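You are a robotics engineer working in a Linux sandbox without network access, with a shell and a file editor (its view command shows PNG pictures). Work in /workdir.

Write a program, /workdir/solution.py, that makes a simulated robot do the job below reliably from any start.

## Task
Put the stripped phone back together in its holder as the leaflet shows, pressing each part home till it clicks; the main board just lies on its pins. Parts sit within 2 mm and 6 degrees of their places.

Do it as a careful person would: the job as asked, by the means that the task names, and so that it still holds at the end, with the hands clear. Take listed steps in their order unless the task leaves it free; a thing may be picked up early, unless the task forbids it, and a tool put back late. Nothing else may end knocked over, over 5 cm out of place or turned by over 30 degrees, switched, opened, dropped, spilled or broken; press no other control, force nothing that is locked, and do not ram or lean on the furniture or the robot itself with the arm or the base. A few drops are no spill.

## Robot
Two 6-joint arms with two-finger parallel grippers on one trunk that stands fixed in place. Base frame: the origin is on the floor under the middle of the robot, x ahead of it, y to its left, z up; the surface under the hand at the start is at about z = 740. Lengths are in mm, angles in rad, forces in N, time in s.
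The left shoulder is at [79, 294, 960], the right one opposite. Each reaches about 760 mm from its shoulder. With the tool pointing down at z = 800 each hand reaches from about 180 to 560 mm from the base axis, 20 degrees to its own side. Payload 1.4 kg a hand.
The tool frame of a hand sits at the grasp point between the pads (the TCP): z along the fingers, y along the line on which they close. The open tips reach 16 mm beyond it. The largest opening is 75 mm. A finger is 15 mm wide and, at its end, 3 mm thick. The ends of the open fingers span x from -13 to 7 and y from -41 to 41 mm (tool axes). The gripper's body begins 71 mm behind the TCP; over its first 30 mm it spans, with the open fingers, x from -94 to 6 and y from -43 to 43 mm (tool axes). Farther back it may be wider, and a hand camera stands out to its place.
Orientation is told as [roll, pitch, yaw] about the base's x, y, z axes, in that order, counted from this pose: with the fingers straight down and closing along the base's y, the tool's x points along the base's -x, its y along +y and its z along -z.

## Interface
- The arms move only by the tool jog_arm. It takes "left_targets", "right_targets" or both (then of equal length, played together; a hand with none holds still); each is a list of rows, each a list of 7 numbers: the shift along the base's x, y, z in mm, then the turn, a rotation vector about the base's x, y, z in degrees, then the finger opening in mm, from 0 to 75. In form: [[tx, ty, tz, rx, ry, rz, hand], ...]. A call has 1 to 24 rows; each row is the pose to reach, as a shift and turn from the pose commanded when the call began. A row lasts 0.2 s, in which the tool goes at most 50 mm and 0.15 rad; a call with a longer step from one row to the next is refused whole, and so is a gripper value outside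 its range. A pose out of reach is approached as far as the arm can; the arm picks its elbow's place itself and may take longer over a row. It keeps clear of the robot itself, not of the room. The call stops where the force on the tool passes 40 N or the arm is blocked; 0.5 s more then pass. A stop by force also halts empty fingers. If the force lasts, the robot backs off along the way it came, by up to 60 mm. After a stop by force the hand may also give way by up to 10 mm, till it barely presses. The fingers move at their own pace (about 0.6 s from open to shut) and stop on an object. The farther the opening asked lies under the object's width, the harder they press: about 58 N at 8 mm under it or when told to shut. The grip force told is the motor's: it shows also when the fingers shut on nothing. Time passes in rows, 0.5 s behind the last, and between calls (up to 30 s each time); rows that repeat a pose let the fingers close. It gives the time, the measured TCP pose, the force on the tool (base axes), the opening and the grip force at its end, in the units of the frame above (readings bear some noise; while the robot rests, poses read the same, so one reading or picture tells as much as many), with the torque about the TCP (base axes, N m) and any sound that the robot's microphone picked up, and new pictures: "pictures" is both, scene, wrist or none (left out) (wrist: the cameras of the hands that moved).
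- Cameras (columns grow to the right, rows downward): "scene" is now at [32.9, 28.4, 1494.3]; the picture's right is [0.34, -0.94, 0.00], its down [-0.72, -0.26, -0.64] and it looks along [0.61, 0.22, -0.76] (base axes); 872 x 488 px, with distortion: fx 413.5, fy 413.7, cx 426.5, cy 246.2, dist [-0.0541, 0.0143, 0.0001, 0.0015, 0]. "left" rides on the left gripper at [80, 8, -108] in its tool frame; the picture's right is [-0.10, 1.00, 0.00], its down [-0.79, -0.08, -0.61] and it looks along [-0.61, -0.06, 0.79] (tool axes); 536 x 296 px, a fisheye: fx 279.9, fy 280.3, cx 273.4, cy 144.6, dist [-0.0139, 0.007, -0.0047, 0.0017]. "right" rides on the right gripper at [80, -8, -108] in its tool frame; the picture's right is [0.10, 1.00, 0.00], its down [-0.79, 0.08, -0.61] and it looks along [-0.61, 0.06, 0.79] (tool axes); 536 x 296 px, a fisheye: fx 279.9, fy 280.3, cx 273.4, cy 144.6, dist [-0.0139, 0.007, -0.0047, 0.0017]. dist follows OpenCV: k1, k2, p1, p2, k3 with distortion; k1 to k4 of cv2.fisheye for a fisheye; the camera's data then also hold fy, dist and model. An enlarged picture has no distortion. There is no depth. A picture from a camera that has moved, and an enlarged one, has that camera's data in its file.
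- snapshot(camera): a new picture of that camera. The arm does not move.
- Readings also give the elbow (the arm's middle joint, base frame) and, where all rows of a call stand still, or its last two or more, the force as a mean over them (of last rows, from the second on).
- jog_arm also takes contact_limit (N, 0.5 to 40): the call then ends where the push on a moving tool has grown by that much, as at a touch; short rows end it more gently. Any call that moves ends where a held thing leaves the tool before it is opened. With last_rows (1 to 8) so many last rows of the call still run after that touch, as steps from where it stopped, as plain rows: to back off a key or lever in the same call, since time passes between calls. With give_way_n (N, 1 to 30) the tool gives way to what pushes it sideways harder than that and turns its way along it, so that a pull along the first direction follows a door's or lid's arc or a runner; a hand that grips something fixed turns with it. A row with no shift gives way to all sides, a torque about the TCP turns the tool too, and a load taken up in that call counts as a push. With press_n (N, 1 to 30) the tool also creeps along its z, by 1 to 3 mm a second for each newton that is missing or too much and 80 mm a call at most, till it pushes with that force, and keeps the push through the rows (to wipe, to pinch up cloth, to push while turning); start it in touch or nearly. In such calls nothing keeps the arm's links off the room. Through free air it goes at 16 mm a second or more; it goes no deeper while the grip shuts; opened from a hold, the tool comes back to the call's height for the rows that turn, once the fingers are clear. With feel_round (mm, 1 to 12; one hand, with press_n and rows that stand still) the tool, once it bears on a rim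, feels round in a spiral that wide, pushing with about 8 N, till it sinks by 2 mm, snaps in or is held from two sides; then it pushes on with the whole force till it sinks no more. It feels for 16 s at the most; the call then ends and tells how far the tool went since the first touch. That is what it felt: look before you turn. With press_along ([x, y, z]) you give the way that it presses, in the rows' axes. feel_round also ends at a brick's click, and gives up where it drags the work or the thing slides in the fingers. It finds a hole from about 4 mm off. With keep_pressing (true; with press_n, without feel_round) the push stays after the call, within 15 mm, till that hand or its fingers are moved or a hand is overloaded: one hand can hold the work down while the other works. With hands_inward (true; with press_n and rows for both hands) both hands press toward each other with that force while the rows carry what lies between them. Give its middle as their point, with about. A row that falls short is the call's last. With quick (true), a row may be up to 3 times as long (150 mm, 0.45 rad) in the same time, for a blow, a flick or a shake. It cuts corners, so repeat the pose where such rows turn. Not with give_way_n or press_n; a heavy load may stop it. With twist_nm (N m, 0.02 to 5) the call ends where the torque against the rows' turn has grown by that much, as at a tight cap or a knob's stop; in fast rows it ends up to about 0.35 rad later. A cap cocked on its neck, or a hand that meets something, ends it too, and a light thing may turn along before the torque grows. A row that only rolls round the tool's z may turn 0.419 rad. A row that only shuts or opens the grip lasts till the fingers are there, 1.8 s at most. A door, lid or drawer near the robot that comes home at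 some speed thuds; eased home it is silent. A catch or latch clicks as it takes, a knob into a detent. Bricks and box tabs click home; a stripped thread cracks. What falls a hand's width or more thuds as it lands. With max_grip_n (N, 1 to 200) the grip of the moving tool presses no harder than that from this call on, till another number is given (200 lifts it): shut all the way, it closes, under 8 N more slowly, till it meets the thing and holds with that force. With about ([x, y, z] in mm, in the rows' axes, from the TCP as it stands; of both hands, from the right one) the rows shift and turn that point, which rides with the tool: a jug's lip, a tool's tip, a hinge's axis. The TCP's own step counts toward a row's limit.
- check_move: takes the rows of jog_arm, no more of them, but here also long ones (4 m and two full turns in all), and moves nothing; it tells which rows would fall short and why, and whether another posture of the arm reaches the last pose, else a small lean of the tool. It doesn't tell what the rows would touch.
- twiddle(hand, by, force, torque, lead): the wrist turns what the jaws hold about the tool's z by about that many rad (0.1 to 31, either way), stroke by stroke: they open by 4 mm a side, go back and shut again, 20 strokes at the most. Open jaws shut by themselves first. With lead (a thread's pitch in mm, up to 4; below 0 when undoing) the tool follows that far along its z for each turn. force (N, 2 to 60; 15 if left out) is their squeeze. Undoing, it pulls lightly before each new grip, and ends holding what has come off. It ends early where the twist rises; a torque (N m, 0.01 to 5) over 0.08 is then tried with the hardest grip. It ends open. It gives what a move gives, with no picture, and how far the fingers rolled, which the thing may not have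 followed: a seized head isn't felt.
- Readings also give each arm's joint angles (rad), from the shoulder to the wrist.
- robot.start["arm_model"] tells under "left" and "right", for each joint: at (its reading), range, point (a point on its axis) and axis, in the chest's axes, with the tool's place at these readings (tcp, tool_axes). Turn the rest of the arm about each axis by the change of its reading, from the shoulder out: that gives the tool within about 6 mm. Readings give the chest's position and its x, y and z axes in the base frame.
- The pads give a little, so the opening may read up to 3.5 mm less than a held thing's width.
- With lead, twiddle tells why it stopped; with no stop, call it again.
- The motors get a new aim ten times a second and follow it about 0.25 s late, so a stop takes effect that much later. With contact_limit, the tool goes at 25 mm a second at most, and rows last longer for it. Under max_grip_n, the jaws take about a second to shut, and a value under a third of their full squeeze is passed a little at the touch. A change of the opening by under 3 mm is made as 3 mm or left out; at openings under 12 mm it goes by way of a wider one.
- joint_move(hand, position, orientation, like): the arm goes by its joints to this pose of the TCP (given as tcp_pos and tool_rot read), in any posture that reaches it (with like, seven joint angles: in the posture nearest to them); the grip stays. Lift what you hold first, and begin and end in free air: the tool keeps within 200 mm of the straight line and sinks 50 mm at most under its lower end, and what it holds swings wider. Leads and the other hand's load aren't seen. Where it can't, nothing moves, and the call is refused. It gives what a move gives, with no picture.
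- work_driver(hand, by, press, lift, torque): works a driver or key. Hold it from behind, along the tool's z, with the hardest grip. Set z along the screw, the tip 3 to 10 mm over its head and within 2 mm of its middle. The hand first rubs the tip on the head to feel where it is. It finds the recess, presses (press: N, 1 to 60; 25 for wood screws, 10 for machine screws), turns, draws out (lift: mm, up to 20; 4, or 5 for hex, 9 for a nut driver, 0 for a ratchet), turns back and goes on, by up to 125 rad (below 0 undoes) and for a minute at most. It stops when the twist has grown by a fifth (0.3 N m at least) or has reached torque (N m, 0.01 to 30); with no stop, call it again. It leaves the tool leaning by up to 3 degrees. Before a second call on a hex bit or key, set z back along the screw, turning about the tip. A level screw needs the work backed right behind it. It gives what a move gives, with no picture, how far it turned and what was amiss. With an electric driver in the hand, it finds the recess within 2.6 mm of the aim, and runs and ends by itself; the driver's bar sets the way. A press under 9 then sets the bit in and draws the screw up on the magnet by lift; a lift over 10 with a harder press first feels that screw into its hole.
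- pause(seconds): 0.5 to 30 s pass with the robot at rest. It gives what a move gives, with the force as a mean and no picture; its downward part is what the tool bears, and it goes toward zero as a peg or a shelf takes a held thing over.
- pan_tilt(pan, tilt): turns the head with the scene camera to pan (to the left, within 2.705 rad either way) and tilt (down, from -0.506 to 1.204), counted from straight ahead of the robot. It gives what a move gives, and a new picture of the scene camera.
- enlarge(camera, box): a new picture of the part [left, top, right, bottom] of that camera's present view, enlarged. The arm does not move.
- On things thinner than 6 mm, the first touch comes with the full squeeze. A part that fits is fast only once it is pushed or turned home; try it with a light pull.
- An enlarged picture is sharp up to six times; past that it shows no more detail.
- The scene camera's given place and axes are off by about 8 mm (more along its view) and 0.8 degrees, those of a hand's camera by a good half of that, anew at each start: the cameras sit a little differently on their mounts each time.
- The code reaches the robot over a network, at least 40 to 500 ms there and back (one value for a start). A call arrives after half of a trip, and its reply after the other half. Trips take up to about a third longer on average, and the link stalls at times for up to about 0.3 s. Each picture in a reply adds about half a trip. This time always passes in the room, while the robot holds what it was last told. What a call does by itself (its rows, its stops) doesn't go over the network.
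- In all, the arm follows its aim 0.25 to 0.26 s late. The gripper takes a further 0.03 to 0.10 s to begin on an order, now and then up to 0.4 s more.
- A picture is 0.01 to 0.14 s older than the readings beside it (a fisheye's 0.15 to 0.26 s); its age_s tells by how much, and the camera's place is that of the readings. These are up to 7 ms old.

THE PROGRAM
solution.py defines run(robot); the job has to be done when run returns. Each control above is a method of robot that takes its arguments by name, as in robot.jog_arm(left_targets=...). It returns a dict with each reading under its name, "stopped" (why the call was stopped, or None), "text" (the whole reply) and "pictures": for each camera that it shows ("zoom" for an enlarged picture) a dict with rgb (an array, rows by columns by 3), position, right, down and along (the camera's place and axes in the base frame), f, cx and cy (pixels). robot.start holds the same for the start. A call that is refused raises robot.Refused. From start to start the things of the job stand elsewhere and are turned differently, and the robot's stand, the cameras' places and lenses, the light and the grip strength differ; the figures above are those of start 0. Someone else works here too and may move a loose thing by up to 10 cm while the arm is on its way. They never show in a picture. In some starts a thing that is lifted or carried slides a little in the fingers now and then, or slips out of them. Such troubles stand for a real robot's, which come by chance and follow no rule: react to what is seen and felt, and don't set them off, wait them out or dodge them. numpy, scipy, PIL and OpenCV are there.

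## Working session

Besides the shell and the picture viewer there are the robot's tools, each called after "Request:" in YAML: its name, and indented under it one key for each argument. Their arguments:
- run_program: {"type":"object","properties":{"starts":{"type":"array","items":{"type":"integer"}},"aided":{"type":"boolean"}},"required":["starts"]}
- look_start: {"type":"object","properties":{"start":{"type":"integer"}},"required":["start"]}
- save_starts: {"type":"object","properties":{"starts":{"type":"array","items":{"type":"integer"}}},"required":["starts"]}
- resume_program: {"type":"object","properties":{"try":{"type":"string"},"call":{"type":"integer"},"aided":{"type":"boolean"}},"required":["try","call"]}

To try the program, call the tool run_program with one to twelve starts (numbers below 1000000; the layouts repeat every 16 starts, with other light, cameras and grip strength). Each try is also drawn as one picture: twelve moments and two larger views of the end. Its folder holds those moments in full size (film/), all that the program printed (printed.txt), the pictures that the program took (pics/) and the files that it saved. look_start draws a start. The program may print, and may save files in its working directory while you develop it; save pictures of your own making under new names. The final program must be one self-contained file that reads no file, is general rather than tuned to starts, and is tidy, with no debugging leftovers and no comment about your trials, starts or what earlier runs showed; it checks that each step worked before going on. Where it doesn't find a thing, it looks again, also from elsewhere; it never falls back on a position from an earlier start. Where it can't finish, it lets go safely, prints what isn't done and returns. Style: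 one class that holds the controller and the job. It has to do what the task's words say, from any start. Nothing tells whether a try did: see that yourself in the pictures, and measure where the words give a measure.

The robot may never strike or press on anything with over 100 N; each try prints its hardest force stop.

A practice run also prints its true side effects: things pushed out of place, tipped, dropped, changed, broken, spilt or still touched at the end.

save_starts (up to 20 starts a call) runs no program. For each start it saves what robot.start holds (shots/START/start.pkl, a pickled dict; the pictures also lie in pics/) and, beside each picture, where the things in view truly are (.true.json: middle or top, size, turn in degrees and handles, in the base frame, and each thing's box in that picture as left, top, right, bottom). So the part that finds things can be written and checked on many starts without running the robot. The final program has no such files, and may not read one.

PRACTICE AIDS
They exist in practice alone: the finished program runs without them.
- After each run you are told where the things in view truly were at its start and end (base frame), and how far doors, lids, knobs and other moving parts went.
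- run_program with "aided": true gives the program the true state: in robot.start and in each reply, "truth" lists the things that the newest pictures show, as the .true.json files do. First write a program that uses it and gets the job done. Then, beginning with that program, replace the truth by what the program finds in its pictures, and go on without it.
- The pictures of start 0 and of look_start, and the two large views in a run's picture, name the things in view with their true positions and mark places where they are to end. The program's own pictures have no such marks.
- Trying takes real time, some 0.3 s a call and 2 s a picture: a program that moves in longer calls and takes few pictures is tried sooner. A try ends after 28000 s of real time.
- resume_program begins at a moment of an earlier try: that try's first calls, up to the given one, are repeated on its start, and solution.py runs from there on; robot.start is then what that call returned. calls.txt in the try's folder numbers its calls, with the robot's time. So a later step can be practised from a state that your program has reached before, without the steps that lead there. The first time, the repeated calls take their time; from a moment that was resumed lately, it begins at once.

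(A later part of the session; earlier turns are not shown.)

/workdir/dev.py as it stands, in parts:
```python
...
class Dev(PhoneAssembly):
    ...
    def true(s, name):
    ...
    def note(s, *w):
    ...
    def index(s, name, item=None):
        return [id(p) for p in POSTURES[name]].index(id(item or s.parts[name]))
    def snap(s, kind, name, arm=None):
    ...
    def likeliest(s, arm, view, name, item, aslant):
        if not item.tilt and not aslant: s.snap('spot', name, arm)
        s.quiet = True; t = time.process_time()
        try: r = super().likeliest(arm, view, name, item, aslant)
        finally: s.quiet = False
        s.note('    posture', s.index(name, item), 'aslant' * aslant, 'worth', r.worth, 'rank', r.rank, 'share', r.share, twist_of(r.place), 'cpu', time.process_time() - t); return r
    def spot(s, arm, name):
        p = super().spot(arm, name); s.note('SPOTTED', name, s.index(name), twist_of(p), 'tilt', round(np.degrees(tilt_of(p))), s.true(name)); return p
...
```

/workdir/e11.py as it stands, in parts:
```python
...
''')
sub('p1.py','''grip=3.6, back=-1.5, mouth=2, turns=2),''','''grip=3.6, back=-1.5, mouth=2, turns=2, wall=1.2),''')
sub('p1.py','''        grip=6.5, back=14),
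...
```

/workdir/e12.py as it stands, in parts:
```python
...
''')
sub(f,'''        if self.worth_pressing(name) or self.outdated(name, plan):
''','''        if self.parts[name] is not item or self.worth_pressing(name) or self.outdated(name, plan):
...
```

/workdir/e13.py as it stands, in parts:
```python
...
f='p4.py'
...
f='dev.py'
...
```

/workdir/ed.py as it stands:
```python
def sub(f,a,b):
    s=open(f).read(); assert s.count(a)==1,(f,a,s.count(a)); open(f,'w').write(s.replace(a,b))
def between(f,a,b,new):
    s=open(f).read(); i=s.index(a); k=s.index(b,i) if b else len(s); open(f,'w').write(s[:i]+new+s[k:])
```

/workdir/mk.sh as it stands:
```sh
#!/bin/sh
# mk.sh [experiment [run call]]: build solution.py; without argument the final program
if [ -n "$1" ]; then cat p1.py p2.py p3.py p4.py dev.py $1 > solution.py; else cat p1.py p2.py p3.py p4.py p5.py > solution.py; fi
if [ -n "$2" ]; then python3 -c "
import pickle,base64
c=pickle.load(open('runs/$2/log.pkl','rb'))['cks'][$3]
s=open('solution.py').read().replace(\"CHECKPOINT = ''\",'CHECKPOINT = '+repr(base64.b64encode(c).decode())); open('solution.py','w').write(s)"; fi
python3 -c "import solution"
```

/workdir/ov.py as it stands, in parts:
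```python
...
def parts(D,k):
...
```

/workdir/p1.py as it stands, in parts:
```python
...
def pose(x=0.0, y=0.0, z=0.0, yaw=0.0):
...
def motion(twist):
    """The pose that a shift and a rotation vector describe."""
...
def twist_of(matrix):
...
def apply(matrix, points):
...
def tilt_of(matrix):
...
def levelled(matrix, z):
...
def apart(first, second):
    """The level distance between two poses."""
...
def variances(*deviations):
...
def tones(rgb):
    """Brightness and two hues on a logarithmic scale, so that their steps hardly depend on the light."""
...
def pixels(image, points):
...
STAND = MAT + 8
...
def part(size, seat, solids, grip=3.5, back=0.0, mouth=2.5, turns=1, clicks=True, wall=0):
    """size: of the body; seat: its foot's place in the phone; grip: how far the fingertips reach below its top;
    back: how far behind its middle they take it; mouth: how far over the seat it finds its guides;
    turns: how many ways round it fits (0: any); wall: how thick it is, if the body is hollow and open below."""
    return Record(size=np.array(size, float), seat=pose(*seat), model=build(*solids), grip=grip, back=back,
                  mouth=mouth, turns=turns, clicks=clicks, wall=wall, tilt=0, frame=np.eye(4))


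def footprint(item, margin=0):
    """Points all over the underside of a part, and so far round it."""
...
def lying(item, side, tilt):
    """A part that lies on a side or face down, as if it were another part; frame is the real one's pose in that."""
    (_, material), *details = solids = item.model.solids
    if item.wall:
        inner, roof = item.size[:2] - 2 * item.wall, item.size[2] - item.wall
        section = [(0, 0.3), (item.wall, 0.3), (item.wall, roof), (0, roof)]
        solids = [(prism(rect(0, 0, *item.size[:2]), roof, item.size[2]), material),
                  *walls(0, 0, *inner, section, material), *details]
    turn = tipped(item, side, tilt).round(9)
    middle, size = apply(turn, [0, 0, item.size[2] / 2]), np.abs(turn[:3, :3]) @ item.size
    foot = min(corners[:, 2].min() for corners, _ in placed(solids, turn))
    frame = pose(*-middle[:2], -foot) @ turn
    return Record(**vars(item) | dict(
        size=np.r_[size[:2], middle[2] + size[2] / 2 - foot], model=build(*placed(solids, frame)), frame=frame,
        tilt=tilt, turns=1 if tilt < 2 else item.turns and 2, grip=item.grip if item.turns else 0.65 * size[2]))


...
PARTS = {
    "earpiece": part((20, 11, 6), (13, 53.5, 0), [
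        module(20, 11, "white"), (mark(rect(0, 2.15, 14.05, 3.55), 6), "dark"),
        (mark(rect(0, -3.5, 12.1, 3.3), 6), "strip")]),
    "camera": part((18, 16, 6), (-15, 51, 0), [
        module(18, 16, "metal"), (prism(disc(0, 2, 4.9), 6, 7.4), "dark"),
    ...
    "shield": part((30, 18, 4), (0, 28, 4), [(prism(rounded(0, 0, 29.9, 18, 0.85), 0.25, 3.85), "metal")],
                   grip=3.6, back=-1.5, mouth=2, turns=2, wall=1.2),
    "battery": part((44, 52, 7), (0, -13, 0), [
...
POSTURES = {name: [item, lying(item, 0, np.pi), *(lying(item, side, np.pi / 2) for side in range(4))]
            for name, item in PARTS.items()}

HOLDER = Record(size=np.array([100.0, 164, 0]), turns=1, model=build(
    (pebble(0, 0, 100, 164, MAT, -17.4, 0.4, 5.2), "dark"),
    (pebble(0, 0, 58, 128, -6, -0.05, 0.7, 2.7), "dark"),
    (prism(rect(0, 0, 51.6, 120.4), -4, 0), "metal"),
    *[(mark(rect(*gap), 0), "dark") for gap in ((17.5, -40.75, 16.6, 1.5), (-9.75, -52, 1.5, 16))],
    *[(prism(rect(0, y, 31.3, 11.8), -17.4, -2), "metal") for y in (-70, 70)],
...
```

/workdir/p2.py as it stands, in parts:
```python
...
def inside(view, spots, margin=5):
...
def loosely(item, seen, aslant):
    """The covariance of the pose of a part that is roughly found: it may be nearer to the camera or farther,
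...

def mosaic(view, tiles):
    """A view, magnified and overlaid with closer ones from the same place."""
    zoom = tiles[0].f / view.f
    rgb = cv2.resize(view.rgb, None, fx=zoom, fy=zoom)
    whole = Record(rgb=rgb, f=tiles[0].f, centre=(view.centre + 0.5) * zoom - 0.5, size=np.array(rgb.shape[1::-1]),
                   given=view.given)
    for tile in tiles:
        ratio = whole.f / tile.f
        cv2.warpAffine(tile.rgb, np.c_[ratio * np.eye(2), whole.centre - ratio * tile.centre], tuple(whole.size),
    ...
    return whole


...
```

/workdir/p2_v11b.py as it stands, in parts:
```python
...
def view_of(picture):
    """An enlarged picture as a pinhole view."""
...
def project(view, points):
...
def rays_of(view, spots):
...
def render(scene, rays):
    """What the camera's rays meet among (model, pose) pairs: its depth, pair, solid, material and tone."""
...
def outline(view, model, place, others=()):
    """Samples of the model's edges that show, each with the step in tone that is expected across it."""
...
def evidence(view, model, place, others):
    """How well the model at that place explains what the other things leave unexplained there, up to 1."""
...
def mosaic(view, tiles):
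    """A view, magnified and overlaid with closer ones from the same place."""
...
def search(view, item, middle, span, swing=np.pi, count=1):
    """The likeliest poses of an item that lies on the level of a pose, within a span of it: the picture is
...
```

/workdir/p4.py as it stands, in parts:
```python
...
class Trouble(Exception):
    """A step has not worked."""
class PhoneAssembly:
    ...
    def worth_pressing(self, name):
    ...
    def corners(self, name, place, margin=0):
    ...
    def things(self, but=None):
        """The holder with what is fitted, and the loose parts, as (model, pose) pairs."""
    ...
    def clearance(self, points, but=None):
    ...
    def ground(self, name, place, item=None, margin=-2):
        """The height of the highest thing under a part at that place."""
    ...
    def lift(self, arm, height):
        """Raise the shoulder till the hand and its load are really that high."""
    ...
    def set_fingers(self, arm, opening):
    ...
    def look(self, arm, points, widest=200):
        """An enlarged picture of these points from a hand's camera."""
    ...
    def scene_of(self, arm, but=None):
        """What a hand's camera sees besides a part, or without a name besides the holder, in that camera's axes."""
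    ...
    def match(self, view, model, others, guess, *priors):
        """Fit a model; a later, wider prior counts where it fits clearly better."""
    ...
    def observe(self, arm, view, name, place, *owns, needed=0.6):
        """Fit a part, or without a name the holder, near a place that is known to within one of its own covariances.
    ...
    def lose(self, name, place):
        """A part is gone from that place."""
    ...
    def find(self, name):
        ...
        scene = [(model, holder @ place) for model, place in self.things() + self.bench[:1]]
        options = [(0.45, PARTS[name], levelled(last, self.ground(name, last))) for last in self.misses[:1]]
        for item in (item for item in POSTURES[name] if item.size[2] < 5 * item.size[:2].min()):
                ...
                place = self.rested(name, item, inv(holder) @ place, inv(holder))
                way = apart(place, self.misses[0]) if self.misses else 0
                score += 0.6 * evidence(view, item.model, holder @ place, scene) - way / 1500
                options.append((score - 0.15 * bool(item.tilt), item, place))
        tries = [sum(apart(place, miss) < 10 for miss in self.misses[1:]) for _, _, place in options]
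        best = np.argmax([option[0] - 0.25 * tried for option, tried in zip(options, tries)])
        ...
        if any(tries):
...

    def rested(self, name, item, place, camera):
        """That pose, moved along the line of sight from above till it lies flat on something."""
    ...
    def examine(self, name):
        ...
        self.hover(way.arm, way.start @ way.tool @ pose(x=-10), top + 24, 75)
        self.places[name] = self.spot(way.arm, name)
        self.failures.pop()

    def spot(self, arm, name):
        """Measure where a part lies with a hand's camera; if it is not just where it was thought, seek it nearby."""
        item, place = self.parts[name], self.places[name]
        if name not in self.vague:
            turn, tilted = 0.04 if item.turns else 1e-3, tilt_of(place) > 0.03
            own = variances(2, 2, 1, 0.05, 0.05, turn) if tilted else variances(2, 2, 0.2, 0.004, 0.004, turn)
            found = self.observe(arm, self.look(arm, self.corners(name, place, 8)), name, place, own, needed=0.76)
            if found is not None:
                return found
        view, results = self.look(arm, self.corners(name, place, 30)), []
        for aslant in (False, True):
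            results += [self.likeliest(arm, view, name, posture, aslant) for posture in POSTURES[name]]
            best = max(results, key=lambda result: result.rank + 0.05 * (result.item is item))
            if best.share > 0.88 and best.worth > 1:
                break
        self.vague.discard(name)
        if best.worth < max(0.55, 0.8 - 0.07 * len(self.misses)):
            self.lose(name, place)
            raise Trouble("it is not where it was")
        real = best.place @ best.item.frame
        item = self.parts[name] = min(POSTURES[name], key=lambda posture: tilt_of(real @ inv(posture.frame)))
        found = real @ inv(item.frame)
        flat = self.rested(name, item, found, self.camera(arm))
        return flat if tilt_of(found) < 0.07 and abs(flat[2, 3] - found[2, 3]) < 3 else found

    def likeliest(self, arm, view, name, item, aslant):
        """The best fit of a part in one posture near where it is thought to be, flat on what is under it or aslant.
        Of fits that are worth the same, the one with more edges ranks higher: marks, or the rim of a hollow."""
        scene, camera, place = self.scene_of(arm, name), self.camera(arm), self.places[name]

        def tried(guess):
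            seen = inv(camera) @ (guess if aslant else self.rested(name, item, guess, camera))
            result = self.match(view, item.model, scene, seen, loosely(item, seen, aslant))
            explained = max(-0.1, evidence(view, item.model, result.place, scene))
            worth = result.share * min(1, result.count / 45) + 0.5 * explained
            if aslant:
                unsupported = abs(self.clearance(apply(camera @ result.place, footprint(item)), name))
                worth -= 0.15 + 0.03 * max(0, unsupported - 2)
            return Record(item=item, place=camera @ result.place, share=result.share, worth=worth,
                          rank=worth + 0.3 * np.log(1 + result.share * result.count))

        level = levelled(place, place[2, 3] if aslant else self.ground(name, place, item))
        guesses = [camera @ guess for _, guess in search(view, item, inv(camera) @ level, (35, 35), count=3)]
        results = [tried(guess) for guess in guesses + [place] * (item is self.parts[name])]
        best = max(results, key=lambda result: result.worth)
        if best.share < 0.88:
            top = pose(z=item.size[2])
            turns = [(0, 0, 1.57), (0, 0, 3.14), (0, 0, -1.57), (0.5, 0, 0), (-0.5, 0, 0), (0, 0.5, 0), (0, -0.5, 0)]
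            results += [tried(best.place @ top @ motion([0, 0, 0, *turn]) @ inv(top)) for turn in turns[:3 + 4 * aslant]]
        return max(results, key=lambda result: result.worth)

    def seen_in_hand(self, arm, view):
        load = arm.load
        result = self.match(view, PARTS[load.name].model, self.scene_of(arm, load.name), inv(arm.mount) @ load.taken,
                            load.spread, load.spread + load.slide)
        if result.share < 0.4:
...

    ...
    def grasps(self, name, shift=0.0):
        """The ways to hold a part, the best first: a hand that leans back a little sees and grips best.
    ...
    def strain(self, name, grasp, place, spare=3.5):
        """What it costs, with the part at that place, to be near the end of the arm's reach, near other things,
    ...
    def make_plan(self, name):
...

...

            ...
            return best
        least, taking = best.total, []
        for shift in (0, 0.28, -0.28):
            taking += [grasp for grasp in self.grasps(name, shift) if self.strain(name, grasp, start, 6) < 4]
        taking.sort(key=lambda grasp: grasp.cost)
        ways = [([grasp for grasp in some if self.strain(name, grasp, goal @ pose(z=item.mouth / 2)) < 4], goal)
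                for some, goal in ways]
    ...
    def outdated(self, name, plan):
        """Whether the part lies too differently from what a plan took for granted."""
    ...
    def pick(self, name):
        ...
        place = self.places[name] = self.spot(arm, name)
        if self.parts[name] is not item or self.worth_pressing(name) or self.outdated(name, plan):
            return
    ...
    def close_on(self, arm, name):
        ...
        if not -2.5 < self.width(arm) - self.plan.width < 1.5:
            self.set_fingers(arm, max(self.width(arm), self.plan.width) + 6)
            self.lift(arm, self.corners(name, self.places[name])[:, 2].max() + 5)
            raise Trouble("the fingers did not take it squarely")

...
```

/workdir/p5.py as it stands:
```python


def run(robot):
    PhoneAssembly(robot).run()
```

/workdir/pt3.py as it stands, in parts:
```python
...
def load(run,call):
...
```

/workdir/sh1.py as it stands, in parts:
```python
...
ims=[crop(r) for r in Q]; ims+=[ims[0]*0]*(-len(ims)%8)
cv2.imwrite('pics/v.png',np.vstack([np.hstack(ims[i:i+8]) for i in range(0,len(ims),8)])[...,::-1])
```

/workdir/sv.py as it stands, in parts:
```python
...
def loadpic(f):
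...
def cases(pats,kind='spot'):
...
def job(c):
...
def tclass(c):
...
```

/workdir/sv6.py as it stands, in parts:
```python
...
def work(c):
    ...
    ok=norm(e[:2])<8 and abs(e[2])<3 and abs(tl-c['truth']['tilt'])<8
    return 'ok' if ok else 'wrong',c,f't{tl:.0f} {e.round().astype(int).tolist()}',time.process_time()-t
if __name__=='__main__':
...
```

```bash
cd /workdir && cat > fd1.py <<'E'
from sv import *
import collections
def truep(c):
    x,y,z=c['truth']['centre']; return np.array([-(y+(75 if c['run'].endswith('14') else 25)),x-531,z-776.5])
def views(files):
    v=[view_of(loadpic(f)) for f in files]; return v[0],mosaic(v[0],v[1:])
def novelty(view, before, model, place):
    spots = project(view, apply(place, model.edges.reshape(-1, 3)))
    grid = np.dstack(np.meshgrid(*np.linspace(spots.min(0), spots.max(0), 40).T)).reshape(-1,2)
    rays=rays_of(view,grid); met=render([(model,place)],rays); own=met.pair==0
    if own.sum()<10: return 0
    pts=(rays*met.depth[:,None])[own]
    a=tones(pixels(view.rgb,grid[own][None]))[0]; b=tones(pixels(before.rgb,project(before,apply(inv(before.given)@view.given,pts))[None]))[0]
    return np.sqrt((((a-b)*[1,.5,.5])**2).sum(1)).clip(0,.5).mean()
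def work(c):
    j,arm=job(c); name=c['name']; j.places.pop(name,None); small,view=views(c['files'])
    F=sorted(glob.glob('runs/'+c['run']+'/pics/*_zoom.png'),key=lambda f:int(f.split('/')[-1].split('_')[0])); first=views(F[:3])[1]
    holder=inv(view.given)@j.landmark
    holder=j.match(small,j.phone,[],holder,variances(4, 4, 14, 0.015, 0.015, 0.06)).place
    scene=[(m,holder@p) for m,p in j.things()+j.bench[:1]]; out=[]
    for k,item in enumerate(POSTURES[name]):
        if item.size[2]>=5*item.size[:2].min(): continue
        for score,place in search(view,item,holder@pose(z=STAND),(310,170),count=6 if item.tilt else 14):
            place=j.rested(name,item,inv(holder)@place,inv(holder))
            out.append(dict(k=k,score=score,place=place,way=apart(place,j.misses[0]) if j.misses else 0,ev=evidence(view,item.model,holder@place,scene),nov=novelty(view,first,item.model,holder@place),err=norm((place[:3,3]-truep(c))[:2])))
    return dict(run=c['run'],call=c['call'],name=name,T=c['truth']['tilt'],true=truep(c),out=out,last=j.misses[:1] and norm((j.misses[0][:3,3]-truep(c))[:2]))
if __name__=='__main__':
    C=cases(['041*','042*'],'find'); seen=collections.Counter(); D=[]
    for c in C:
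        key=(c['run'],c['name'],tuple(np.round(np.array(c['truth']['centre'])/4))); seen[key]+=1
        if seen[key]<=1: D.append(c)
    print(len(C),len(D)); t=time.time()
    with mp.Pool(2) as P: R=P.map(work,D,1)
    pickle.dump(R,open('fd1.pkl','wb')); print(time.time()-t)
E
OMP_NUM_THREADS=1 python3 fd1.py; cat > fd2.py <<'E'
import pickle,numpy as np
R=pickle.load(open('fd1.pkl','rb'))
def rank(r,f):
    o=sorted(r['out'],key=lambda o:-f(o)); seen=[]
    for x in o:
        if x['err']<22: return len(seen),x,o[0]
        if not any(np.linalg.norm((x['place']-p)[:2,3])<25 for p in seen): seen.append(x['place'])
    return 99,None,o[0]
old=lambda o:o['score']+.6*o['ev']-o['way']/1500-.15*bool(o['k'])
new=lambda o:old(o)+2*min(o['nov'],.2)
s=lambda o:o and f"k{o['k']} s{o['score']:.2f} e{o['ev']:.2f} n{o['nov']:.2f} w{o['way']:.0f} {o['place'][:2,3].round()}"
for r in sorted(R,key=lambda r:r['name']):
    a,b=rank(r,old),rank(r,new)
    if a[0] or b[0]: print(r['run'][2:],r['call'],r['name'][:5],'T',r['T'],r['true'].round(),'rank',a[0],b[0],'|',s(b[1]),'|',s(b[2]))
print(len(R))
E
python3 fd2.py
```

```text
224 84
327.55674505233765
1_start0 1856 shiel T 178 [-1. 24.  6.] rank 99 99 | None | k0 s0.58 e0.54 n0.06 w108 [-39. -68.]
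1_start8 1689 shiel T 0 [ 2. 29.  2.] rank 1 1 | k0 s0.51 e0.40 n0.18 w16 [ 2. 28.] | k0 s0.56 e0.51 n0.17 w100 [-39. -74.]
2_start1 189 shiel T 48 [-112.   11.  -22.] rank 99 99 | None | k0 s0.53 e0.47 n0.03 w128 [-38. -68.]
2_start10 228 shiel T 65 [-114.    0.  -16.] rank 99 99 | None | k0 s0.56 e0.05 n0.32 w216 [107.  50.]
2_start13 180 shiel T 41 [-110.   11.  -24.] rank 99 99 | None | k0 s0.48 e0.32 n0.02 w140 [-195. -100.]
2_start14 577 shiel T 58 [-92.   4. -22.] rank 99 99 | None | k0 s0.50 e0.33 n0.20 w200 [183.   6.]
2_start2 350 shiel T 41 [-107.   11.  -22.] rank 99 99 | None | k0 s0.50 e0.30 n0.17 w143 [-195. -100.]
2_start2 385 shiel T 180 [-110.   22.  -24.] rank 99 99 | None | k0 s0.50 e0.30 n0.18 w143 [-195. -100.]
2_start3 719 shiel T 180 [ 3. 24.  4.] rank 2 0 | k0 s0.47 e0.23 n0.19 w14 [-11.  25.] | k0 s0.47 e0.23 n0.19 w14 [-11.  25.]
2_start3 749 shiel T 178 [-0. 32.  6.] rank 2 0 | k1 s0.49 e0.37 n0.31 w4 [-0. 34.] | k1 s0.49 e0.37 n0.31 w4 [-0. 34.]
2_start5 338 shiel T 0 [-103.  -75.  -28.] rank 99 99 | None | k0 s0.53 e0.33 n0.02 w81 [-39. -68.]
2_start8 615 shiel T 41 [-117.    9.  -24.] rank 99 99 | None | k0 s0.55 e0.51 n0.19 w102 [-38. -68.]
84
```

```bash
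cd /workdir && python3 - <<'E'
from ed import *
sub('p1.py','''mouth=mouth, turns=turns, clicks=clicks, wall=wall, tilt=0, frame=np.eye(4))''','''mouth=mouth, turns=turns, clicks=clicks, wall=wall, plain=len(solids) == 1, tilt=0, frame=np.eye(4))''')
sub('p1.py','''grip=3.6, back=-1.5, mouth=2, turns=2, wall=1.2),''','''grip=3.6, back=-1.5, mouth=2, turns=2),''')
sub('p1.py','''    """A part that lies on a side or face down, as if''','''    """A part that leans, lies on a side or face down, as if''')
sub('p1.py','''            for name, item in PARTS.items()}

HOLDER''','''            for name, item in PARTS.items()}
LEANING = {name: [lying(item, side, tilt) for side in range(4) for tilt in (0.8, np.pi - 0.8)]
           for name, item in PARTS.items()}

HOLDER''')
sub('p2.py','''def mosaic(''','''def hollow(view, item, place):
    """Whether the top of a plain box shows a rim: a step in brightness that runs along one of its sides."""
    for side in range(4):
        width, length = np.roll(item.size[:2], side)
        x, y = np.meshgrid(np.linspace(-0.3, 0.3, 15) * width, length / 2 - np.arange(1, 6, 0.25))
        strip = apply(place @ pose(z=item.size[2], yaw=side * np.pi / 2), np.dstack([x, y, 0 * x]))
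        brightness = tones(pixels(view.rgb, project(view, strip)))[..., 0]
        steps = np.median(brightness[3:] - brightness[:-3], axis=1)
        if np.abs(steps - np.median(steps)).max() > 0.12:
            return True
    return False


def mosaic(''')
between('p4.py','''        view, results = self.look(arm, self.corners(name, place, 30)), []''','''    def seen_in_hand(''','''        self.vague.discard(name)
        view, results = self.look(arm, self.corners(name, place, 30)), []
        for aslant, postures in ((False, POSTURES[name]), (True, POSTURES[name] + LEANING[name])):
            results += [self.likeliest(arm, view, name, posture, aslant) for posture in postures
                        if posture.size[2] < 40 and not (posture.plain and posture.tilt > 2)]
            best = max(results, key=lambda result: result.worth)
            if best.share > 0.88 and best.worth > 1:
                break
        if best.worth < 0.66 or best.share < item.plain * (0.84 - 0.01 * len(self.misses)):
            self.lose(name, place)
            raise Trouble("it is not where it was")
        real = best.place @ best.item.frame
        item = min(POSTURES[name], key=lambda posture: tilt_of(real @ inv(posture.frame)))
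        found = real @ inv(item.frame)
        if item.plain and not 1 < item.tilt < 2:
            item = POSTURES[name][hollow(view, item, inv(self.camera(arm)) @ found)]
        self.parts[name], flat = item, self.rested(name, item, found, self.camera(arm))
        return flat if tilt_of(found) < 0.07 and abs(flat[2, 3] - found[2, 3]) < 3 else found

    def likeliest(self, arm, view, name, item, aslant):
        """The best fit of a part in one posture near where it is thought to be, flat on what is under it or aslant."""
        scene, camera, place = self.scene_of(arm, name), self.camera(arm), self.places[name]

        def tried(guess):
            seen = inv(camera) @ (guess if aslant else self.rested(name, item, guess, camera))
            result = self.match(view, item.model, scene, seen, loosely(item, seen, aslant))
            worth = result.share * min(1, result.count / 45) + 0.5 * evidence(view, item.model, result.place, scene)
            worth += 0.3 * np.log((1 + result.share * result.count) / 50) + 0.05 * (item is self.parts[name])
            if aslant:
                unsupported = abs(self.clearance(apply(camera @ result.place, footprint(item)), name))
                worth -= 0.15 + 0.03 * max(0, unsupported - 2)
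            return Record(item=item, place=camera @ result.place, share=result.share, worth=worth)

        level = levelled(place, place[2, 3] if aslant else self.ground(name, place, item))
        guesses = [camera @ guess for _, guess in search(view, item, inv(camera) @ level, (35, 35), count=3)]
        results = [tried(guess) for guess in guesses + [place] * (item is self.parts[name])]
        best = max(results, key=lambda result: result.worth)
        if best.share < 0.88:
            top = pose(z=item.size[2])
            turns = [(0, 0, 1.57), (0, 0, 3.14), (0, 0, -1.57), (0.5, 0, 0), (-0.5, 0, 0), (0, 0.5, 0), (0, -0.5, 0)]
            results += [tried(best.place @ top @ motion([0, 0, 0, *turn]) @ inv(top)) for turn in turns[:3 + 4 * aslant]]
        return max(results, key=lambda result: result.worth)

''')
sub('dev.py',"""s.note('    posture', s.index(name, item), 'aslant' * aslant, 'worth', r.worth, 'rank', r.rank, 'share'""","""s.note('    posture', s.index(name, item), 'aslant' * aslant, 'worth', r.worth, 'share'""")
sub('dev.py',"[id(p) for p in POSTURES[name]].index","[id(p) for p in POSTURES[name] + LEANING[name]].index")
E
./mk.sh x9.py; cat > sv9.py <<'E'
# all posture results per spot case, for offline tuning of the decision
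from sv import *
import collections
def truep(c):
    x,y,z=c['truth']['centre']; return np.array([-(y+(75 if c['run'].endswith('14') else 25)),x-531,z-776.5])
def work(c):
    j,arm=job(c); name=c['name']; view=view_of(loadpic(c['file'])); j.look=lambda *a:view; j.vague.add(name); t=time.process_time()
    log=[]; f=j.likeliest; ALL=[id(p) for p in POSTURES[name]+LEANING[name]]
    def lk(arm,view,name,item,aslant):
        r=f(arm,view,name,item,aslant); real=r.place@item.frame
        log.append(dict(k=ALL.index(id(item)),aslant=aslant,share=r.share,worth=r.worth,err=apply(real,[0,0,PARTS[name].size[2]/2])-truep(c),tilt=np.degrees(tilt_of(real)))); return r
    j.likeliest=lk; d=dict(run=c['run'],call=c['call'],name=name,T=c['truth']['tilt'],vis=c['vis'],log=log,file=c['file'],true=truep(c))
    try: p=j.spot(arm,name)
    except Trouble: return dict(d,res='rej',s='',t=time.process_time()-t)
    real=p@j.parts[name].frame; e=apply(real,[0,0,PARTS[name].size[2]/2])-truep(c); tl=np.degrees(tilt_of(real))
    ok=norm(e[:2])<9 and abs(e[2])<3.5 and abs(tl-c['truth']['tilt'])<10
    return dict(d,res='ok' if ok else 'wrong',s=f't{tl:.0f} {e.round().astype(int).tolist()}',t=time.process_time()-t)
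if __name__=='__main__':
    C=cases(sys.argv[3:]); seen=collections.Counter(); D=[]
    for c in C:
        if c['name'] not in sys.argv[2].split(','): continue
        j,arm=job(c); view=view_of(loadpic(c['file'])); p=apply(inv(j.camera(arm)),truep(c)); at=j.places[c['name']][:3,3]
        c['vis']=bool(inside(view,project(view,p),20)) and norm((truep(c)-at)[:2])<40
        key=(c['run'],c['name'],tuple(np.round(np.array(c['truth']['centre'])/4)),tclass(c)) if c['vis'] else (c['name'],tuple((at[:2]/25).round()))
        seen[key]+=1
        if seen[key]<=(3 if c['vis'] else 1): D.append(c)
    print(len(D),flush=True)
    with mp.Pool(2) as P: R=P.map(work,D,1)
    pickle.dump(R,open(sys.argv[1],'wb'))
    for i,r in enumerate(R):
        if r['res']!=('ok' if r['vis'] else 'rej'):
            b=max(r['log'],key=lambda l:l['worth']); print(i,r['res'],r['run'][2:],r['call'],r['name'][:5],'T',r['T'],'' if r['vis'] else 'INVIS',r['s'],f"k{b['k']} w{b['worth']:.2f} s{b['share']:.2f}")
    print(collections.Counter((r['vis'],r['res']) for r in R),np.mean([r['t'] for r in R]))
E
OMP_NUM_THREADS=1 timeout 570 python3 sv9.py sh.pkl shield '042*'
```

```text
72
3 wrong 2_start1 141 shiel T 48  t14 [-7, 11, -5] k0 w0.91 s0.85
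6 wrong 2_start1 161 shiel T 48 INVIS t94 [-51, -14, 18] k2 w1.04 s0.86
13 rej 2_start10 222 shiel T 65   k0 w0.69 s0.69
15 wrong 2_start10 250 shiel T 65 INVIS t83 [65, 6, 15] k4 w0.76 s0.81
17 wrong 2_start13 166 shiel T 41  t145 [3, 0, 4] k6 w0.96 s0.92
18 rej 2_start13 174 shiel T 41   k8 w0.64 s0.79
21 wrong 2_start13 509 shiel T 41 INVIS t32 [321, 5, 8] k0 w0.91 s0.84
22 wrong 2_start13 513 shiel T 41 INVIS t64 [328, 12, 14] k10 w0.75 s0.90
25 rej 2_start14 322 shiel T 180   k0 w0.45 s0.52
26 rej 2_start14 329 shiel T 180   k0 w0.13 s0.24
31 wrong 2_start14 652 shiel T 57 INVIS t45 [88, 10, 29] k12 w0.67 s0.92
35 wrong 2_start2 333 shiel T 41  t21 [1, -10, 7] k0 w0.89 s0.95
36 rej 2_start2 338 shiel T 41   k6 w0.77 s0.83
37 rej 2_start2 344 shiel T 41   k4 w0.70 s0.78
47 rej 2_start3 714 shiel T 180   k0 w0.47 s0.59
48 rej 2_start3 730 shiel T 180   k0 w0.81 s0.70
55 ok 2_start4 690 shiel T 180 INVIS t180 [1, -5, 0] k0 w1.19 s0.97
56 rej 2_start5 281 shiel T 171   k0 w0.72 s0.69
57 rej 2_start5 289 shiel T 171   k5 w0.71 s0.57
58 rej 2_start5 333 shiel T 0   k0 w0.49 s0.49
66 rej 2_start8 610 shiel T 41   k0 w0.66 s0.51
Counter({(np.True_, 'ok'): 29, (np.False_, 'rej'): 22, (np.True_, 'rej'): 12, (np.False_, 'wrong'): 5, (np.True_, 'wrong'): 3, (np.False_, 'ok'): 1}) 8.680411153763888
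```

```bash
cd /workdir && cat > sv10.py <<'E'
from sv import *
R=pickle.load(open(sys.argv[1],'rb')); C={(c['run'],c['call']):c for c in cases(['041*','042*'])}; ims=[]
for i in map(int,sys.argv[2:]):
    r=R[i]; c=C[r['run'],r['call']]; j,arm=job(c); pic=loadpic(c['file']); view=view_of(pic); im=pic['rgb'].copy(); cam=inv(j.camera(arm))
    for p,col in ((r['true'],(0,255,0)),(j.places[c['name']][:3,3],(255,0,0))): cv2.circle(im,tuple(project(view,apply(cam,p)).astype(int).tolist()),5,col,-1)
    im=cv2.resize(im,(400,400),interpolation=cv2.INTER_AREA); cv2.putText(im,f"{i} T{r['T']} {r['true'].round()} z{j.places[c['name']][2,3]:.0f}",(2,14),0,.5,(255,255,0),1); ims.append(im)
ims+=[ims[0]*0]*(-len(ims)%4)
cv2.imwrite('pics/v.png',np.vstack([np.hstack(ims[i:i+4]) for i in range(0,len(ims),4)])[...,::-1])
E
python3 sv10.py sh.pkl 25 26 47 56 57 58 13 18 36 37 66 17
```

```text
(no output)
```

View /workdir/pics/v.png

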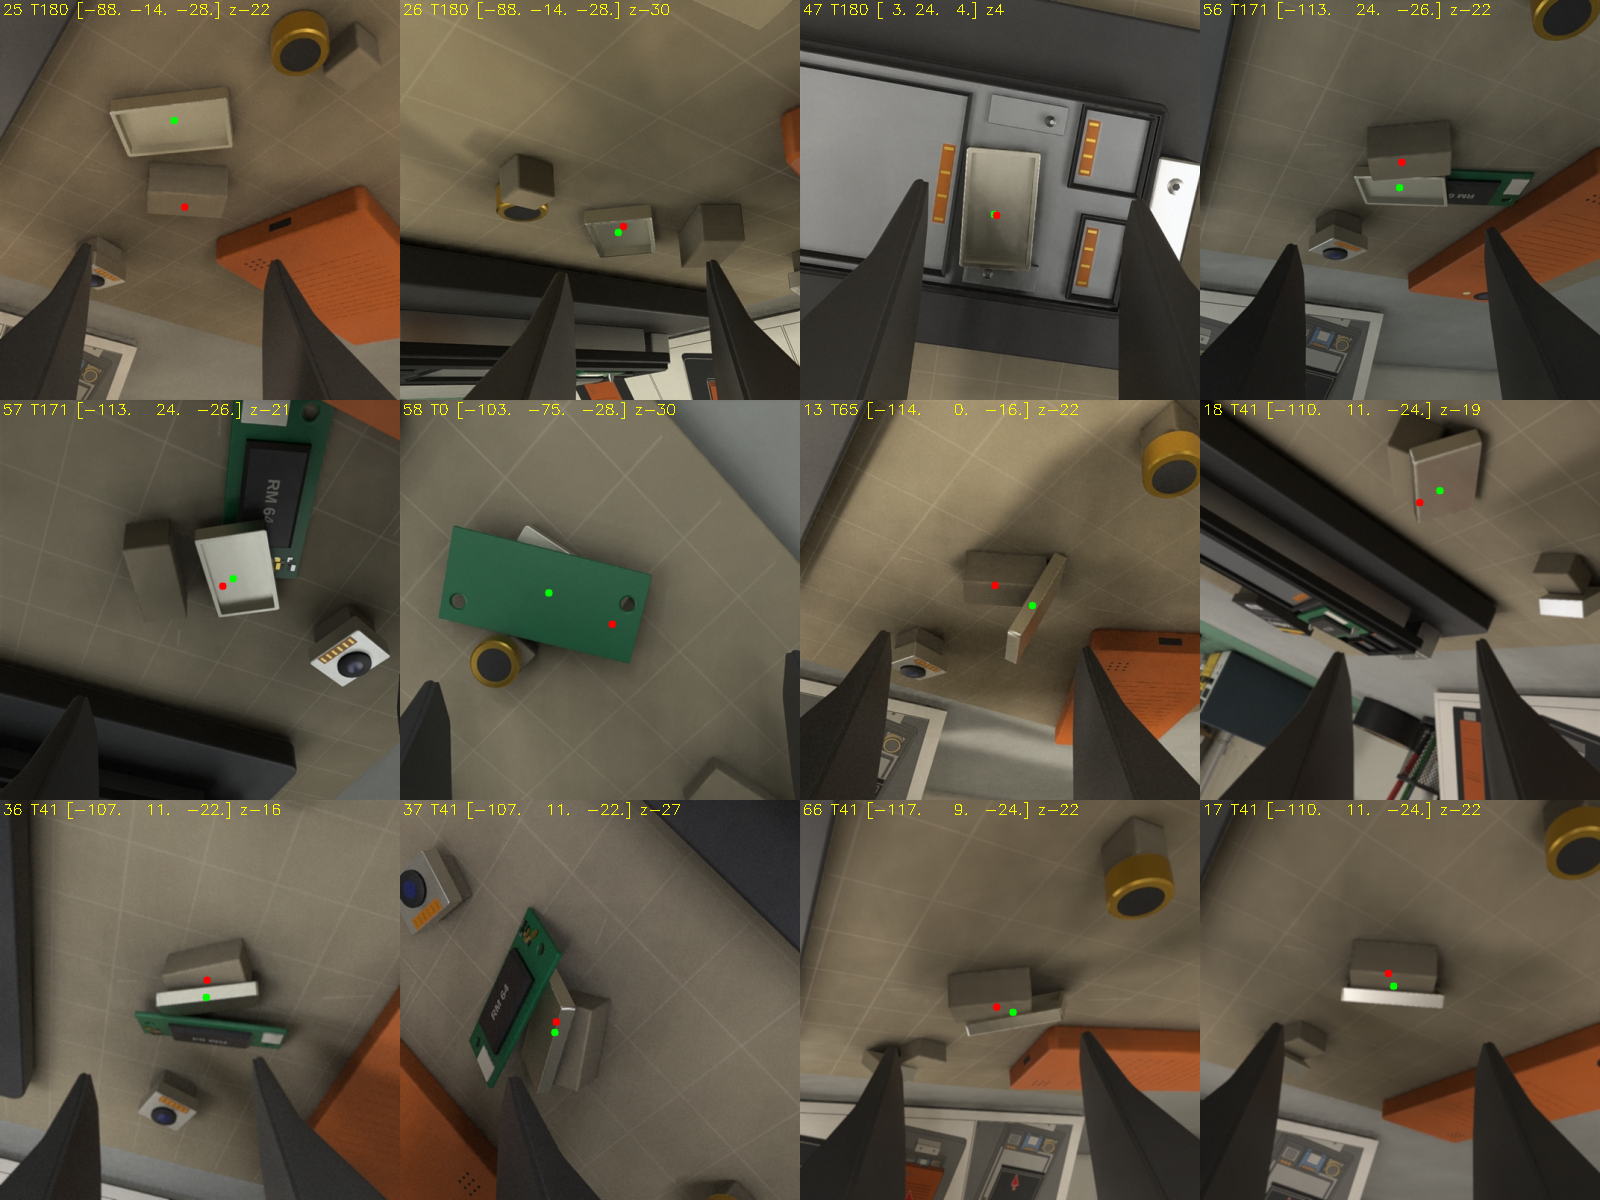

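```bash
cd /workdir && cat > sv11.py <<'E'
from sv import *
R=pickle.load(open(sys.argv[1],'rb')); C={(c['run'],c['call']):c for c in cases(['041*','042*'])}; ims=[]
for i in map(int,sys.argv[2:]):
    r=R[i]; c=C[r['run'],r['call']]; j,arm=job(c); pic=loadpic(c['file']); view=view_of(pic); im=pic['rgb'].copy(); cam=j.camera(arm); name=c['name']; item=PARTS[name]
    place=j.places[name]; scene=j.scene_of(arm,name)
    level=levelled(place,j.ground(name,place,item)); print(i,'true',r['true'],c['truth']['yaw'],'level',level[2,3])
    for s,g in search(view,item,inv(cam)@level,(35,35),count=3):
        g=cam@g; q=j.rested(name,item,g,cam); seen=inv(cam)@q; res=j.match(view,item.model,scene,seen,loosely(item,seen,False))
        print('  ',round(s,2),twist_of(g).round(1),twist_of(q)[:3].round(1),'->',twist_of(cam@res.place).round(1),round(res.share,2),res.count)
    p=levelled(pose(*r['true'],np.radians(c['truth']['yaw']+90)),r['true'][2]-2); seen=inv(cam)@p; res=j.match(view,item.model,scene,seen,variances(4,4,1.5,.02,.02,.1))
    print('   from truth',twist_of(cam@res.place).round(1),round(res.share,2),res.count)
    sm=outline(view,item.model,res.place,scene)
    for q in sm.spots: cv2.circle(im,tuple(q.astype(int).tolist()),1,(255,0,0),-1)
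    m=sm.spots.mean(0).astype(int); ims.append(cv2.resize(cv2.getRectSubPix(im,(260,260),tuple(m.tolist())),(390,390)))
cv2.imwrite('pics/v.png',np.hstack(ims)[...,::-1])
E
python3 sv11.py sh.pkl 25 26 47 57
```

```text
25 true [-88.  -14.  -28.5] -44.0 level -22.5
   0.36 [-106.6   -1.4  -22.5   -0.    -0.     0.5] [-106.6   -1.4  -22.5] -> [-106.2   -1.1  -22.2    0.    -0.     0.5] 0.37 78
   0.31 [-106.7   51.3  -22.5   -0.    -0.    -0.3] [-106.2   50.4  -22. ] -> [-108.6   50.2  -21.8    0.     0.    -0.2] 0.34 50
   0.3 [-97.8  55.1 -22.5  -0.   -0.    1.2] [-95.9  50.6 -20. ] -> [-97.7  51.  -19.8   0.   -0.    1.3] 0.29 51
   from truth [-89.  -12.1 -31.1   0.    0.    0.8] 0.98 63
26 true [-88.  -14.  -28.5] -44.0 level -30.5
   0.33 [-104.4    5.9  -30.5    0.    -0.    -2.2] [-117.9  -10.7  -22.5] -> [-119.7  -12.7  -23.9   -0.     0.    -2.2] 0.24 68
   0.32 [-44.7  -6.5 -30.5  -0.   -0.   -1.6] [-62.5 -18.6 -24. ] -> [-65.8 -22.8 -25.1   0.    0.   -1.6] 0.29 68
   0.3 [-98.6  13.7 -30.5   0.   -0.   -2.2] [-112.9   -4.1  -22.5] -> [-113.5   -3.8  -23.1   -0.    -0.    -2.1] 0.21 58
   from truth [-88.4 -12.5 -30.5   0.   -0.    0.8] 0.98 41
47 true [ 3.  24.   4.5] -85.0 level 2.25
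   0.49 [ 7.4 46.7  2.2 -0.  -0.  -0.1] [ 7.3 46.6  2.8] -> [ 7.2 43.4  3.5  0.  -0.   0.1] 0.53 53
   0.45 [29.6 24.3  2.2 -0.  -0.  -1.5] [29.5 24.3  2.5] -> [32.  23.5  2.4  0.  -0.  -1.6] 0.59 75
   0.44 [30.  35.2  2.2 -0.  -0.  -1.5] [29.9 35.1  2.5] -> [32.  35.4  2.3  0.  -0.  -1.6] 0.49 88
   from truth [ 1.6 24.9  2.6  0.  -0.   0.1] 1.0 17
57 true [-113.    24.   -25.5] -54.0 level -21.456802368164062
   0.46 [-116.1   24.4  -21.5   -0.     0.     0.7] [-116.1   24.4  -21.4] -> [-116.2   24.1  -23.1    0.     0.     0.6] 0.41 66
   0.39 [-125.9   27.   -21.5   -0.    -0.    -0.9] [-126.    27.   -21.4] -> [-127.    25.2  -20.8    0.     0.    -0.9] 0.29 95
   0.38 [-107.9   58.2  -21.5    0.     0.     1.3] [-112.8   54.   -15.1] -> [-112.4   53.4  -15.9   -0.     0.     1.2] 0.21 75
   from truth [-119.3   21.5  -29.7    0.     0.     0.6] 0.54 37
```

View /workdir/pics/v.png

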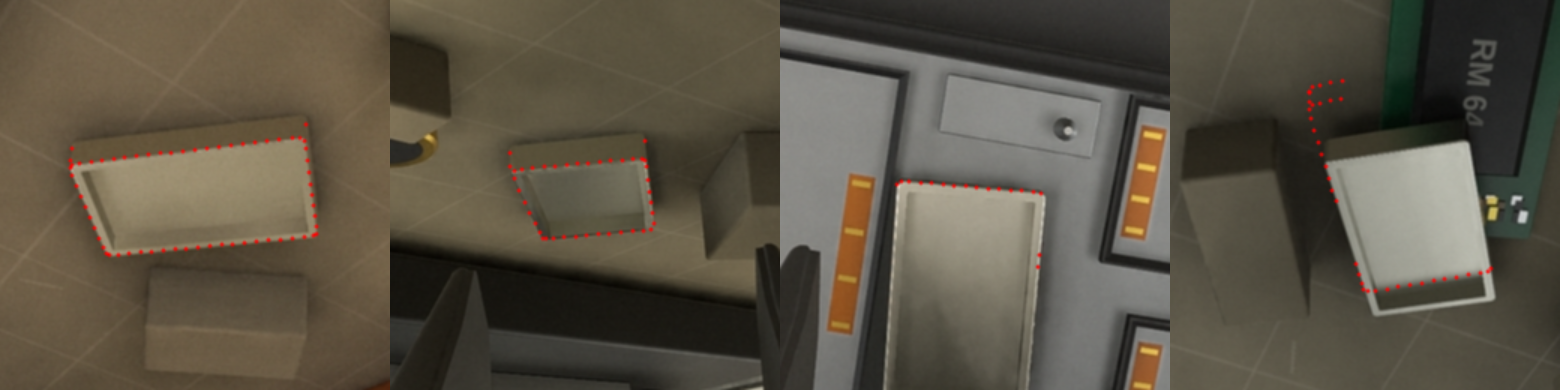

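```bash
cd /workdir && python3 - <<'E'
import pickle,numpy as np
R=pickle.load(open('fd1.pkl','rb'))
print(sorted(round(r['last']) for r in R if r['last']!=[]))
for div in (1500,700,400,250):
  for lastscore in (.45,.65,.85):
    tot=[]
    for r in R:
        opts=[(o['score']+.6*o['ev']-min(o['way'],120)/div-.15*bool(o['k']),o['err'],o['place'][:2,3]) for o in r['out']]
        if r['last']!=[]: opts.append((lastscore,r['last']-10,np.array([999,999.])))
        opts.sort(key=lambda o:-o[0]); seen=[]; k=12
        for s,e,p in opts:
            if e<25: k=len(seen); break
            if not any(np.linalg.norm(p-q)<25 for q in seen): seen.append(p)
        tot.append(min(k,12))
    print(div,lastscore,np.bincount(tot),np.mean(tot).round(2))
E
```

```text
Traceback (most recent call last):
  File "<stdin>", line 3, in <module>
  File "<stdin>", line 3, in <genexpr>
ValueError: The truth value of an empty array is ambiguous. Use `array.size > 0` to check that an array is not empty.
```

```bash
cd /workdir && python3 - <<'E'
import pickle,numpy as np
R=pickle.load(open('fd1.pkl','rb'))
has=lambda r:not isinstance(r['last'],list)
print(sorted(round(r['last']) for r in R if has(r)))
for div in (1500,700,400,250):
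  for lastscore in (.45,.65,.85):
    tot=[]
    for r in R:
        opts=[(o['score']+.6*o['ev']-min(o['way'],120)/div-.15*bool(o['k']),o['err'],o['place'][:2,3]) for o in r['out']]
        if has(r): opts.append((lastscore,r['last']-10,np.array([999,999.])))
        opts.sort(key=lambda o:-o[0]); seen=[]; k=12
        for s,e,p in opts:
            if e<25: k=len(seen); break
            if not any(np.linalg.norm(p-q)<25 for q in seen): seen.append(p)
        tot.append(min(k,12))
    print(div,lastscore,np.bincount(tot),np.mean(tot).round(2))
E
```

```text
[1, 2, 2, 2, 3, 4, 4, 5, 8, 9, 9, 10, 11, 11, 12, 12, 13, 17, 17, 18, 20, 22, 23, 24, 32, 40, 47, 49, 56, 58, 63, 64, 66, 66, 78, 80, 84, 86, 86, 96, 98, 100, 100, 104, 108, 110, 111, 112, 113, 116, 122, 124, 125, 125, 134, 140, 142, 146, 147, 150, 156, 157, 157, 161, 161, 162, 165, 166, 167, 171, 172, 173, 176, 182, 183, 188, 191, 193, 194, 195, 202, 212, 214, 225]
1500 0.45 [68  5  2  3  0  1  1  0  1  1  0  0  2] 0.83
1500 0.65 [65 15  1  0  1  0  0  0  0  0  0  0  2] 0.54
1500 0.85 [65 17  0  0  0  0  0  0  0  0  0  0  2] 0.49
700 0.45 [69  5  4  2  0  0  1  1  0  0  0  0  2] 0.67
700 0.65 [65 16  1  0  0  0  0  0  0  0  0  0  2] 0.5
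700 0.85 [56 26  0  0  0  0  0  0  0  0  0  0  2] 0.6
400 0.45 [67 11  2  1  1  0  0  0  0  0  0  0  2] 0.55
400 0.65 [64 18  0  0  0  0  0  0  0  0  0  0  2] 0.5
400 0.85 [47 35  0  0  0  0  0  0  0  0  0  0  2] 0.7
250 0.45 [64 17  1  0  0  0  0  0  0  0  0  0  2] 0.51
250 0.65 [48 34  0  0  0  0  0  0  0  0  0  0  2] 0.69
250 0.85 [34 48  0  0  0  0  0  0  0  0  0  0  2] 0.86
```

```bash
cd /workdir && python3 - <<'E'
from ed import *
sub('p1.py','''grip=3.6, back=-1.5, mouth=2, turns=2),''','''grip=3.6, back=-1.5, mouth=2, turns=2, wall=1.2),''')
sub('p4.py','options = [(0.45, PARTS','options = [(0.65, PARTS')
sub('p4.py','''                way = apart(place, self.misses[0]) if self.misses else 0
                score += 0.6 * evidence(view, item.model, holder @ place, scene) - way / 1500''','''                way = min(120, apart(place, self.misses[0])) if self.misses else 0
                score += 0.6 * evidence(view, item.model, holder @ place, scene) - way / 700''')
sub('p4.py','apart(place, miss) < 10 for','apart(place, miss) < 25 for')
between('p4.py','''        self.places[name] = self.spot(way.arm, name)
        self.failures.pop()''','''    def likeliest(''','''        self.parts[name], self.places[name] = self.recognise(way.arm, name)
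        self.vague.remove(name)
        self.failures.pop()

    def recognise(self, arm, name):
        """The posture and the pose of a part, sought with a hand's camera round where it is thought to be."""
        view, results = self.look(arm, self.corners(name, self.places[name], 30)), []
        for aslant, postures in ((False, POSTURES[name]), (True, POSTURES[name] + LEANING[name])):
            results += [self.likeliest(arm, view, name, posture, aslant) for posture in postures
                        if posture.size[2] < 60]
            best = max(results, key=lambda result: result.worth)
            if best.share > 0.88 and best.worth > 1:
                break
        if best.worth < 0.66 or best.item.plain and best.share < 0.83 - 0.01 * len(self.misses):
            self.lose(name, self.places[name])
            raise Trouble("it is not where it was thought to be")
        real = best.place @ best.item.frame
        item = min(POSTURES[name], key=lambda posture: tilt_of(real @ inv(posture.frame)))
        found = real @ inv(item.frame)
        if item.plain and not 1 < item.tilt < 2:
            item = POSTURES[name][hollow(view, item, inv(self.camera(arm)) @ found)]
        flat = self.rested(name, item, found, self.camera(arm))
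        return item, flat if tilt_of(found) < 0.07 and abs(flat[2, 3] - found[2, 3]) < 3 else found

''')
sub('p4.py','''        guesses = [camera @ guess for _, guess in search(view, item, inv(camera) @ level, (35, 35), count=3)]
        results = [tried(guess) for guess in guesses + [place] * (item is self.parts[name])]''','''        guesses = search(view, item, inv(camera) @ level, (35, 35), count=7 if item.plain and not aslant else 3)
        results = [tried(camera @ guess) for _, guess in guesses] + [tried(place)] * (item is self.parts[name])''')
sub('p4.py','''    def seen_in_hand(''','''    def spot(self, arm, name):
        """Measure a part's place anew before it is taken. One that has been examined time and again is trusted
        to lie there even if the hand cannot see it."""
        item, place = self.parts[name], self.places[name]
        turn, tilted = 0.04 if item.turns else 1e-3, tilt_of(place) > 0.03
        own = variances(2, 2, 1, 0.05, 0.05, turn) if tilted else variances(2, 2, 0.2, 0.004, 0.004, turn)
        found = self.observe(arm, self.look(arm, self.corners(name, place, 8)), name, place, own, needed=0.76)
        if found is None and len(self.failures) < 3:
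            self.vague.add(name)
            raise Trouble("it does not lie as was thought")
        return place if found is None else found

    def seen_in_hand(''')
sub('p4.py','''        if self.parts[name] is not item or self.worth_pressing(name) or self.outdated(name, plan):''','''        if self.worth_pressing(name) or self.outdated(name, plan):''')
sub('p4.py','''            self.set_fingers(arm, max(self.width(arm), self.plan.width) + 6)
            self.lift(arm, self.corners(name, self.places[name])[:, 2].max() + 5)
            raise''','''            empty = self.width(arm) < 1
            self.set_fingers(arm, max(self.width(arm), self.plan.width) + 6)
            self.lift(arm, self.corners(name, self.places[name])[:, 2].max() + 5)
            self.vague.add(name)
            if empty:
                self.lose(name, self.places[name])
            raise''')
sub('p4.py','''        least, taking = best.total, []
        for shift in (0, 0.28, -0.28):
            taking += [grasp for grasp in self.grasps(name, shift) if self.strain(name, grasp, start, 6) < 4]
        taking.sort(key=lambda grasp: grasp.cost)
''','''        least, taking = best.total, [grasp for shift in (0, 0.28, -0.28) for grasp in self.grasps(name, shift)]
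        taking = sorted(taking, key=lambda grasp: grasp.cost + self.strain(name, grasp, start, 6))[:30]
        taking.sort(key=lambda grasp: grasp.cost)
''')
sub('dev.py','''    def spot(s, arm, name):''','''    def recognise(s, arm, name):
        item, p = super().recognise(arm, name); s.note('SPOTTED wide', name, s.index(name, item), twist_of(p), 'tilt', round(np.degrees(tilt_of(p))), s.true(name)); return item, p
    def spot(s, arm, name):''')
sub('sv9.py',"try: p=j.spot(arm,name)","try: j.parts[name],p=j.recognise(arm,name)")
E
grep -n "empty\|tried(place)" p4.py; grep -h "gripped" runs/042*/notes.txt | awk '{print $4,$5,$6,$7}' | sort | awk '{split($3,a,","); w=substr(a[1],2)+0; if (w<6) print}' | awk '{print $3,$4}' | sort | uniq -c | sort -rn | head
```

```text
610:        results = [tried(camera @ guess) for _, guess in guesses] + [tried(place)] * (item is self.parts[name])
852:            empty = self.width(arm) < 1
856:            if empty:
      1 (4.7, 24.4)]
```

```bash
cd /workdir && python3 - <<'E'
from ed import *
sub('p4.py','''        guesses = search(view, item, inv(camera) @ level, (35, 35), count=7 if item.plain and not aslant else 3)
        results = [tried(camera @ guess) for _, guess in guesses] + [tried(place)] * (item is self.parts[name])''','''        count = 7 if item.plain and not aslant else 3
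        guesses = [camera @ guess for _, guess in search(view, item, inv(camera) @ level, (35, 35), count=count)]
        results = [tried(guess) for guess in guesses + [place] * (item is self.parts[name])]''')
sub('p4.py','[:30]\n','[:90]\n')
sub('p4.py','self.width(arm) < 1\n','self.width(arm) < 2\n')
sub('sv9.py',"if seen[key]<=(3 if c['vis'] else 1)","if seen[key]<=(2 if c['vis'] else len(D)%2)")
E
./mk.sh x9.py; OMP_NUM_THREADS=1 timeout 570 python3 sv9.py sh.pkl 'shield,main board,back cover,battery' '042*'
```

```text
116
```

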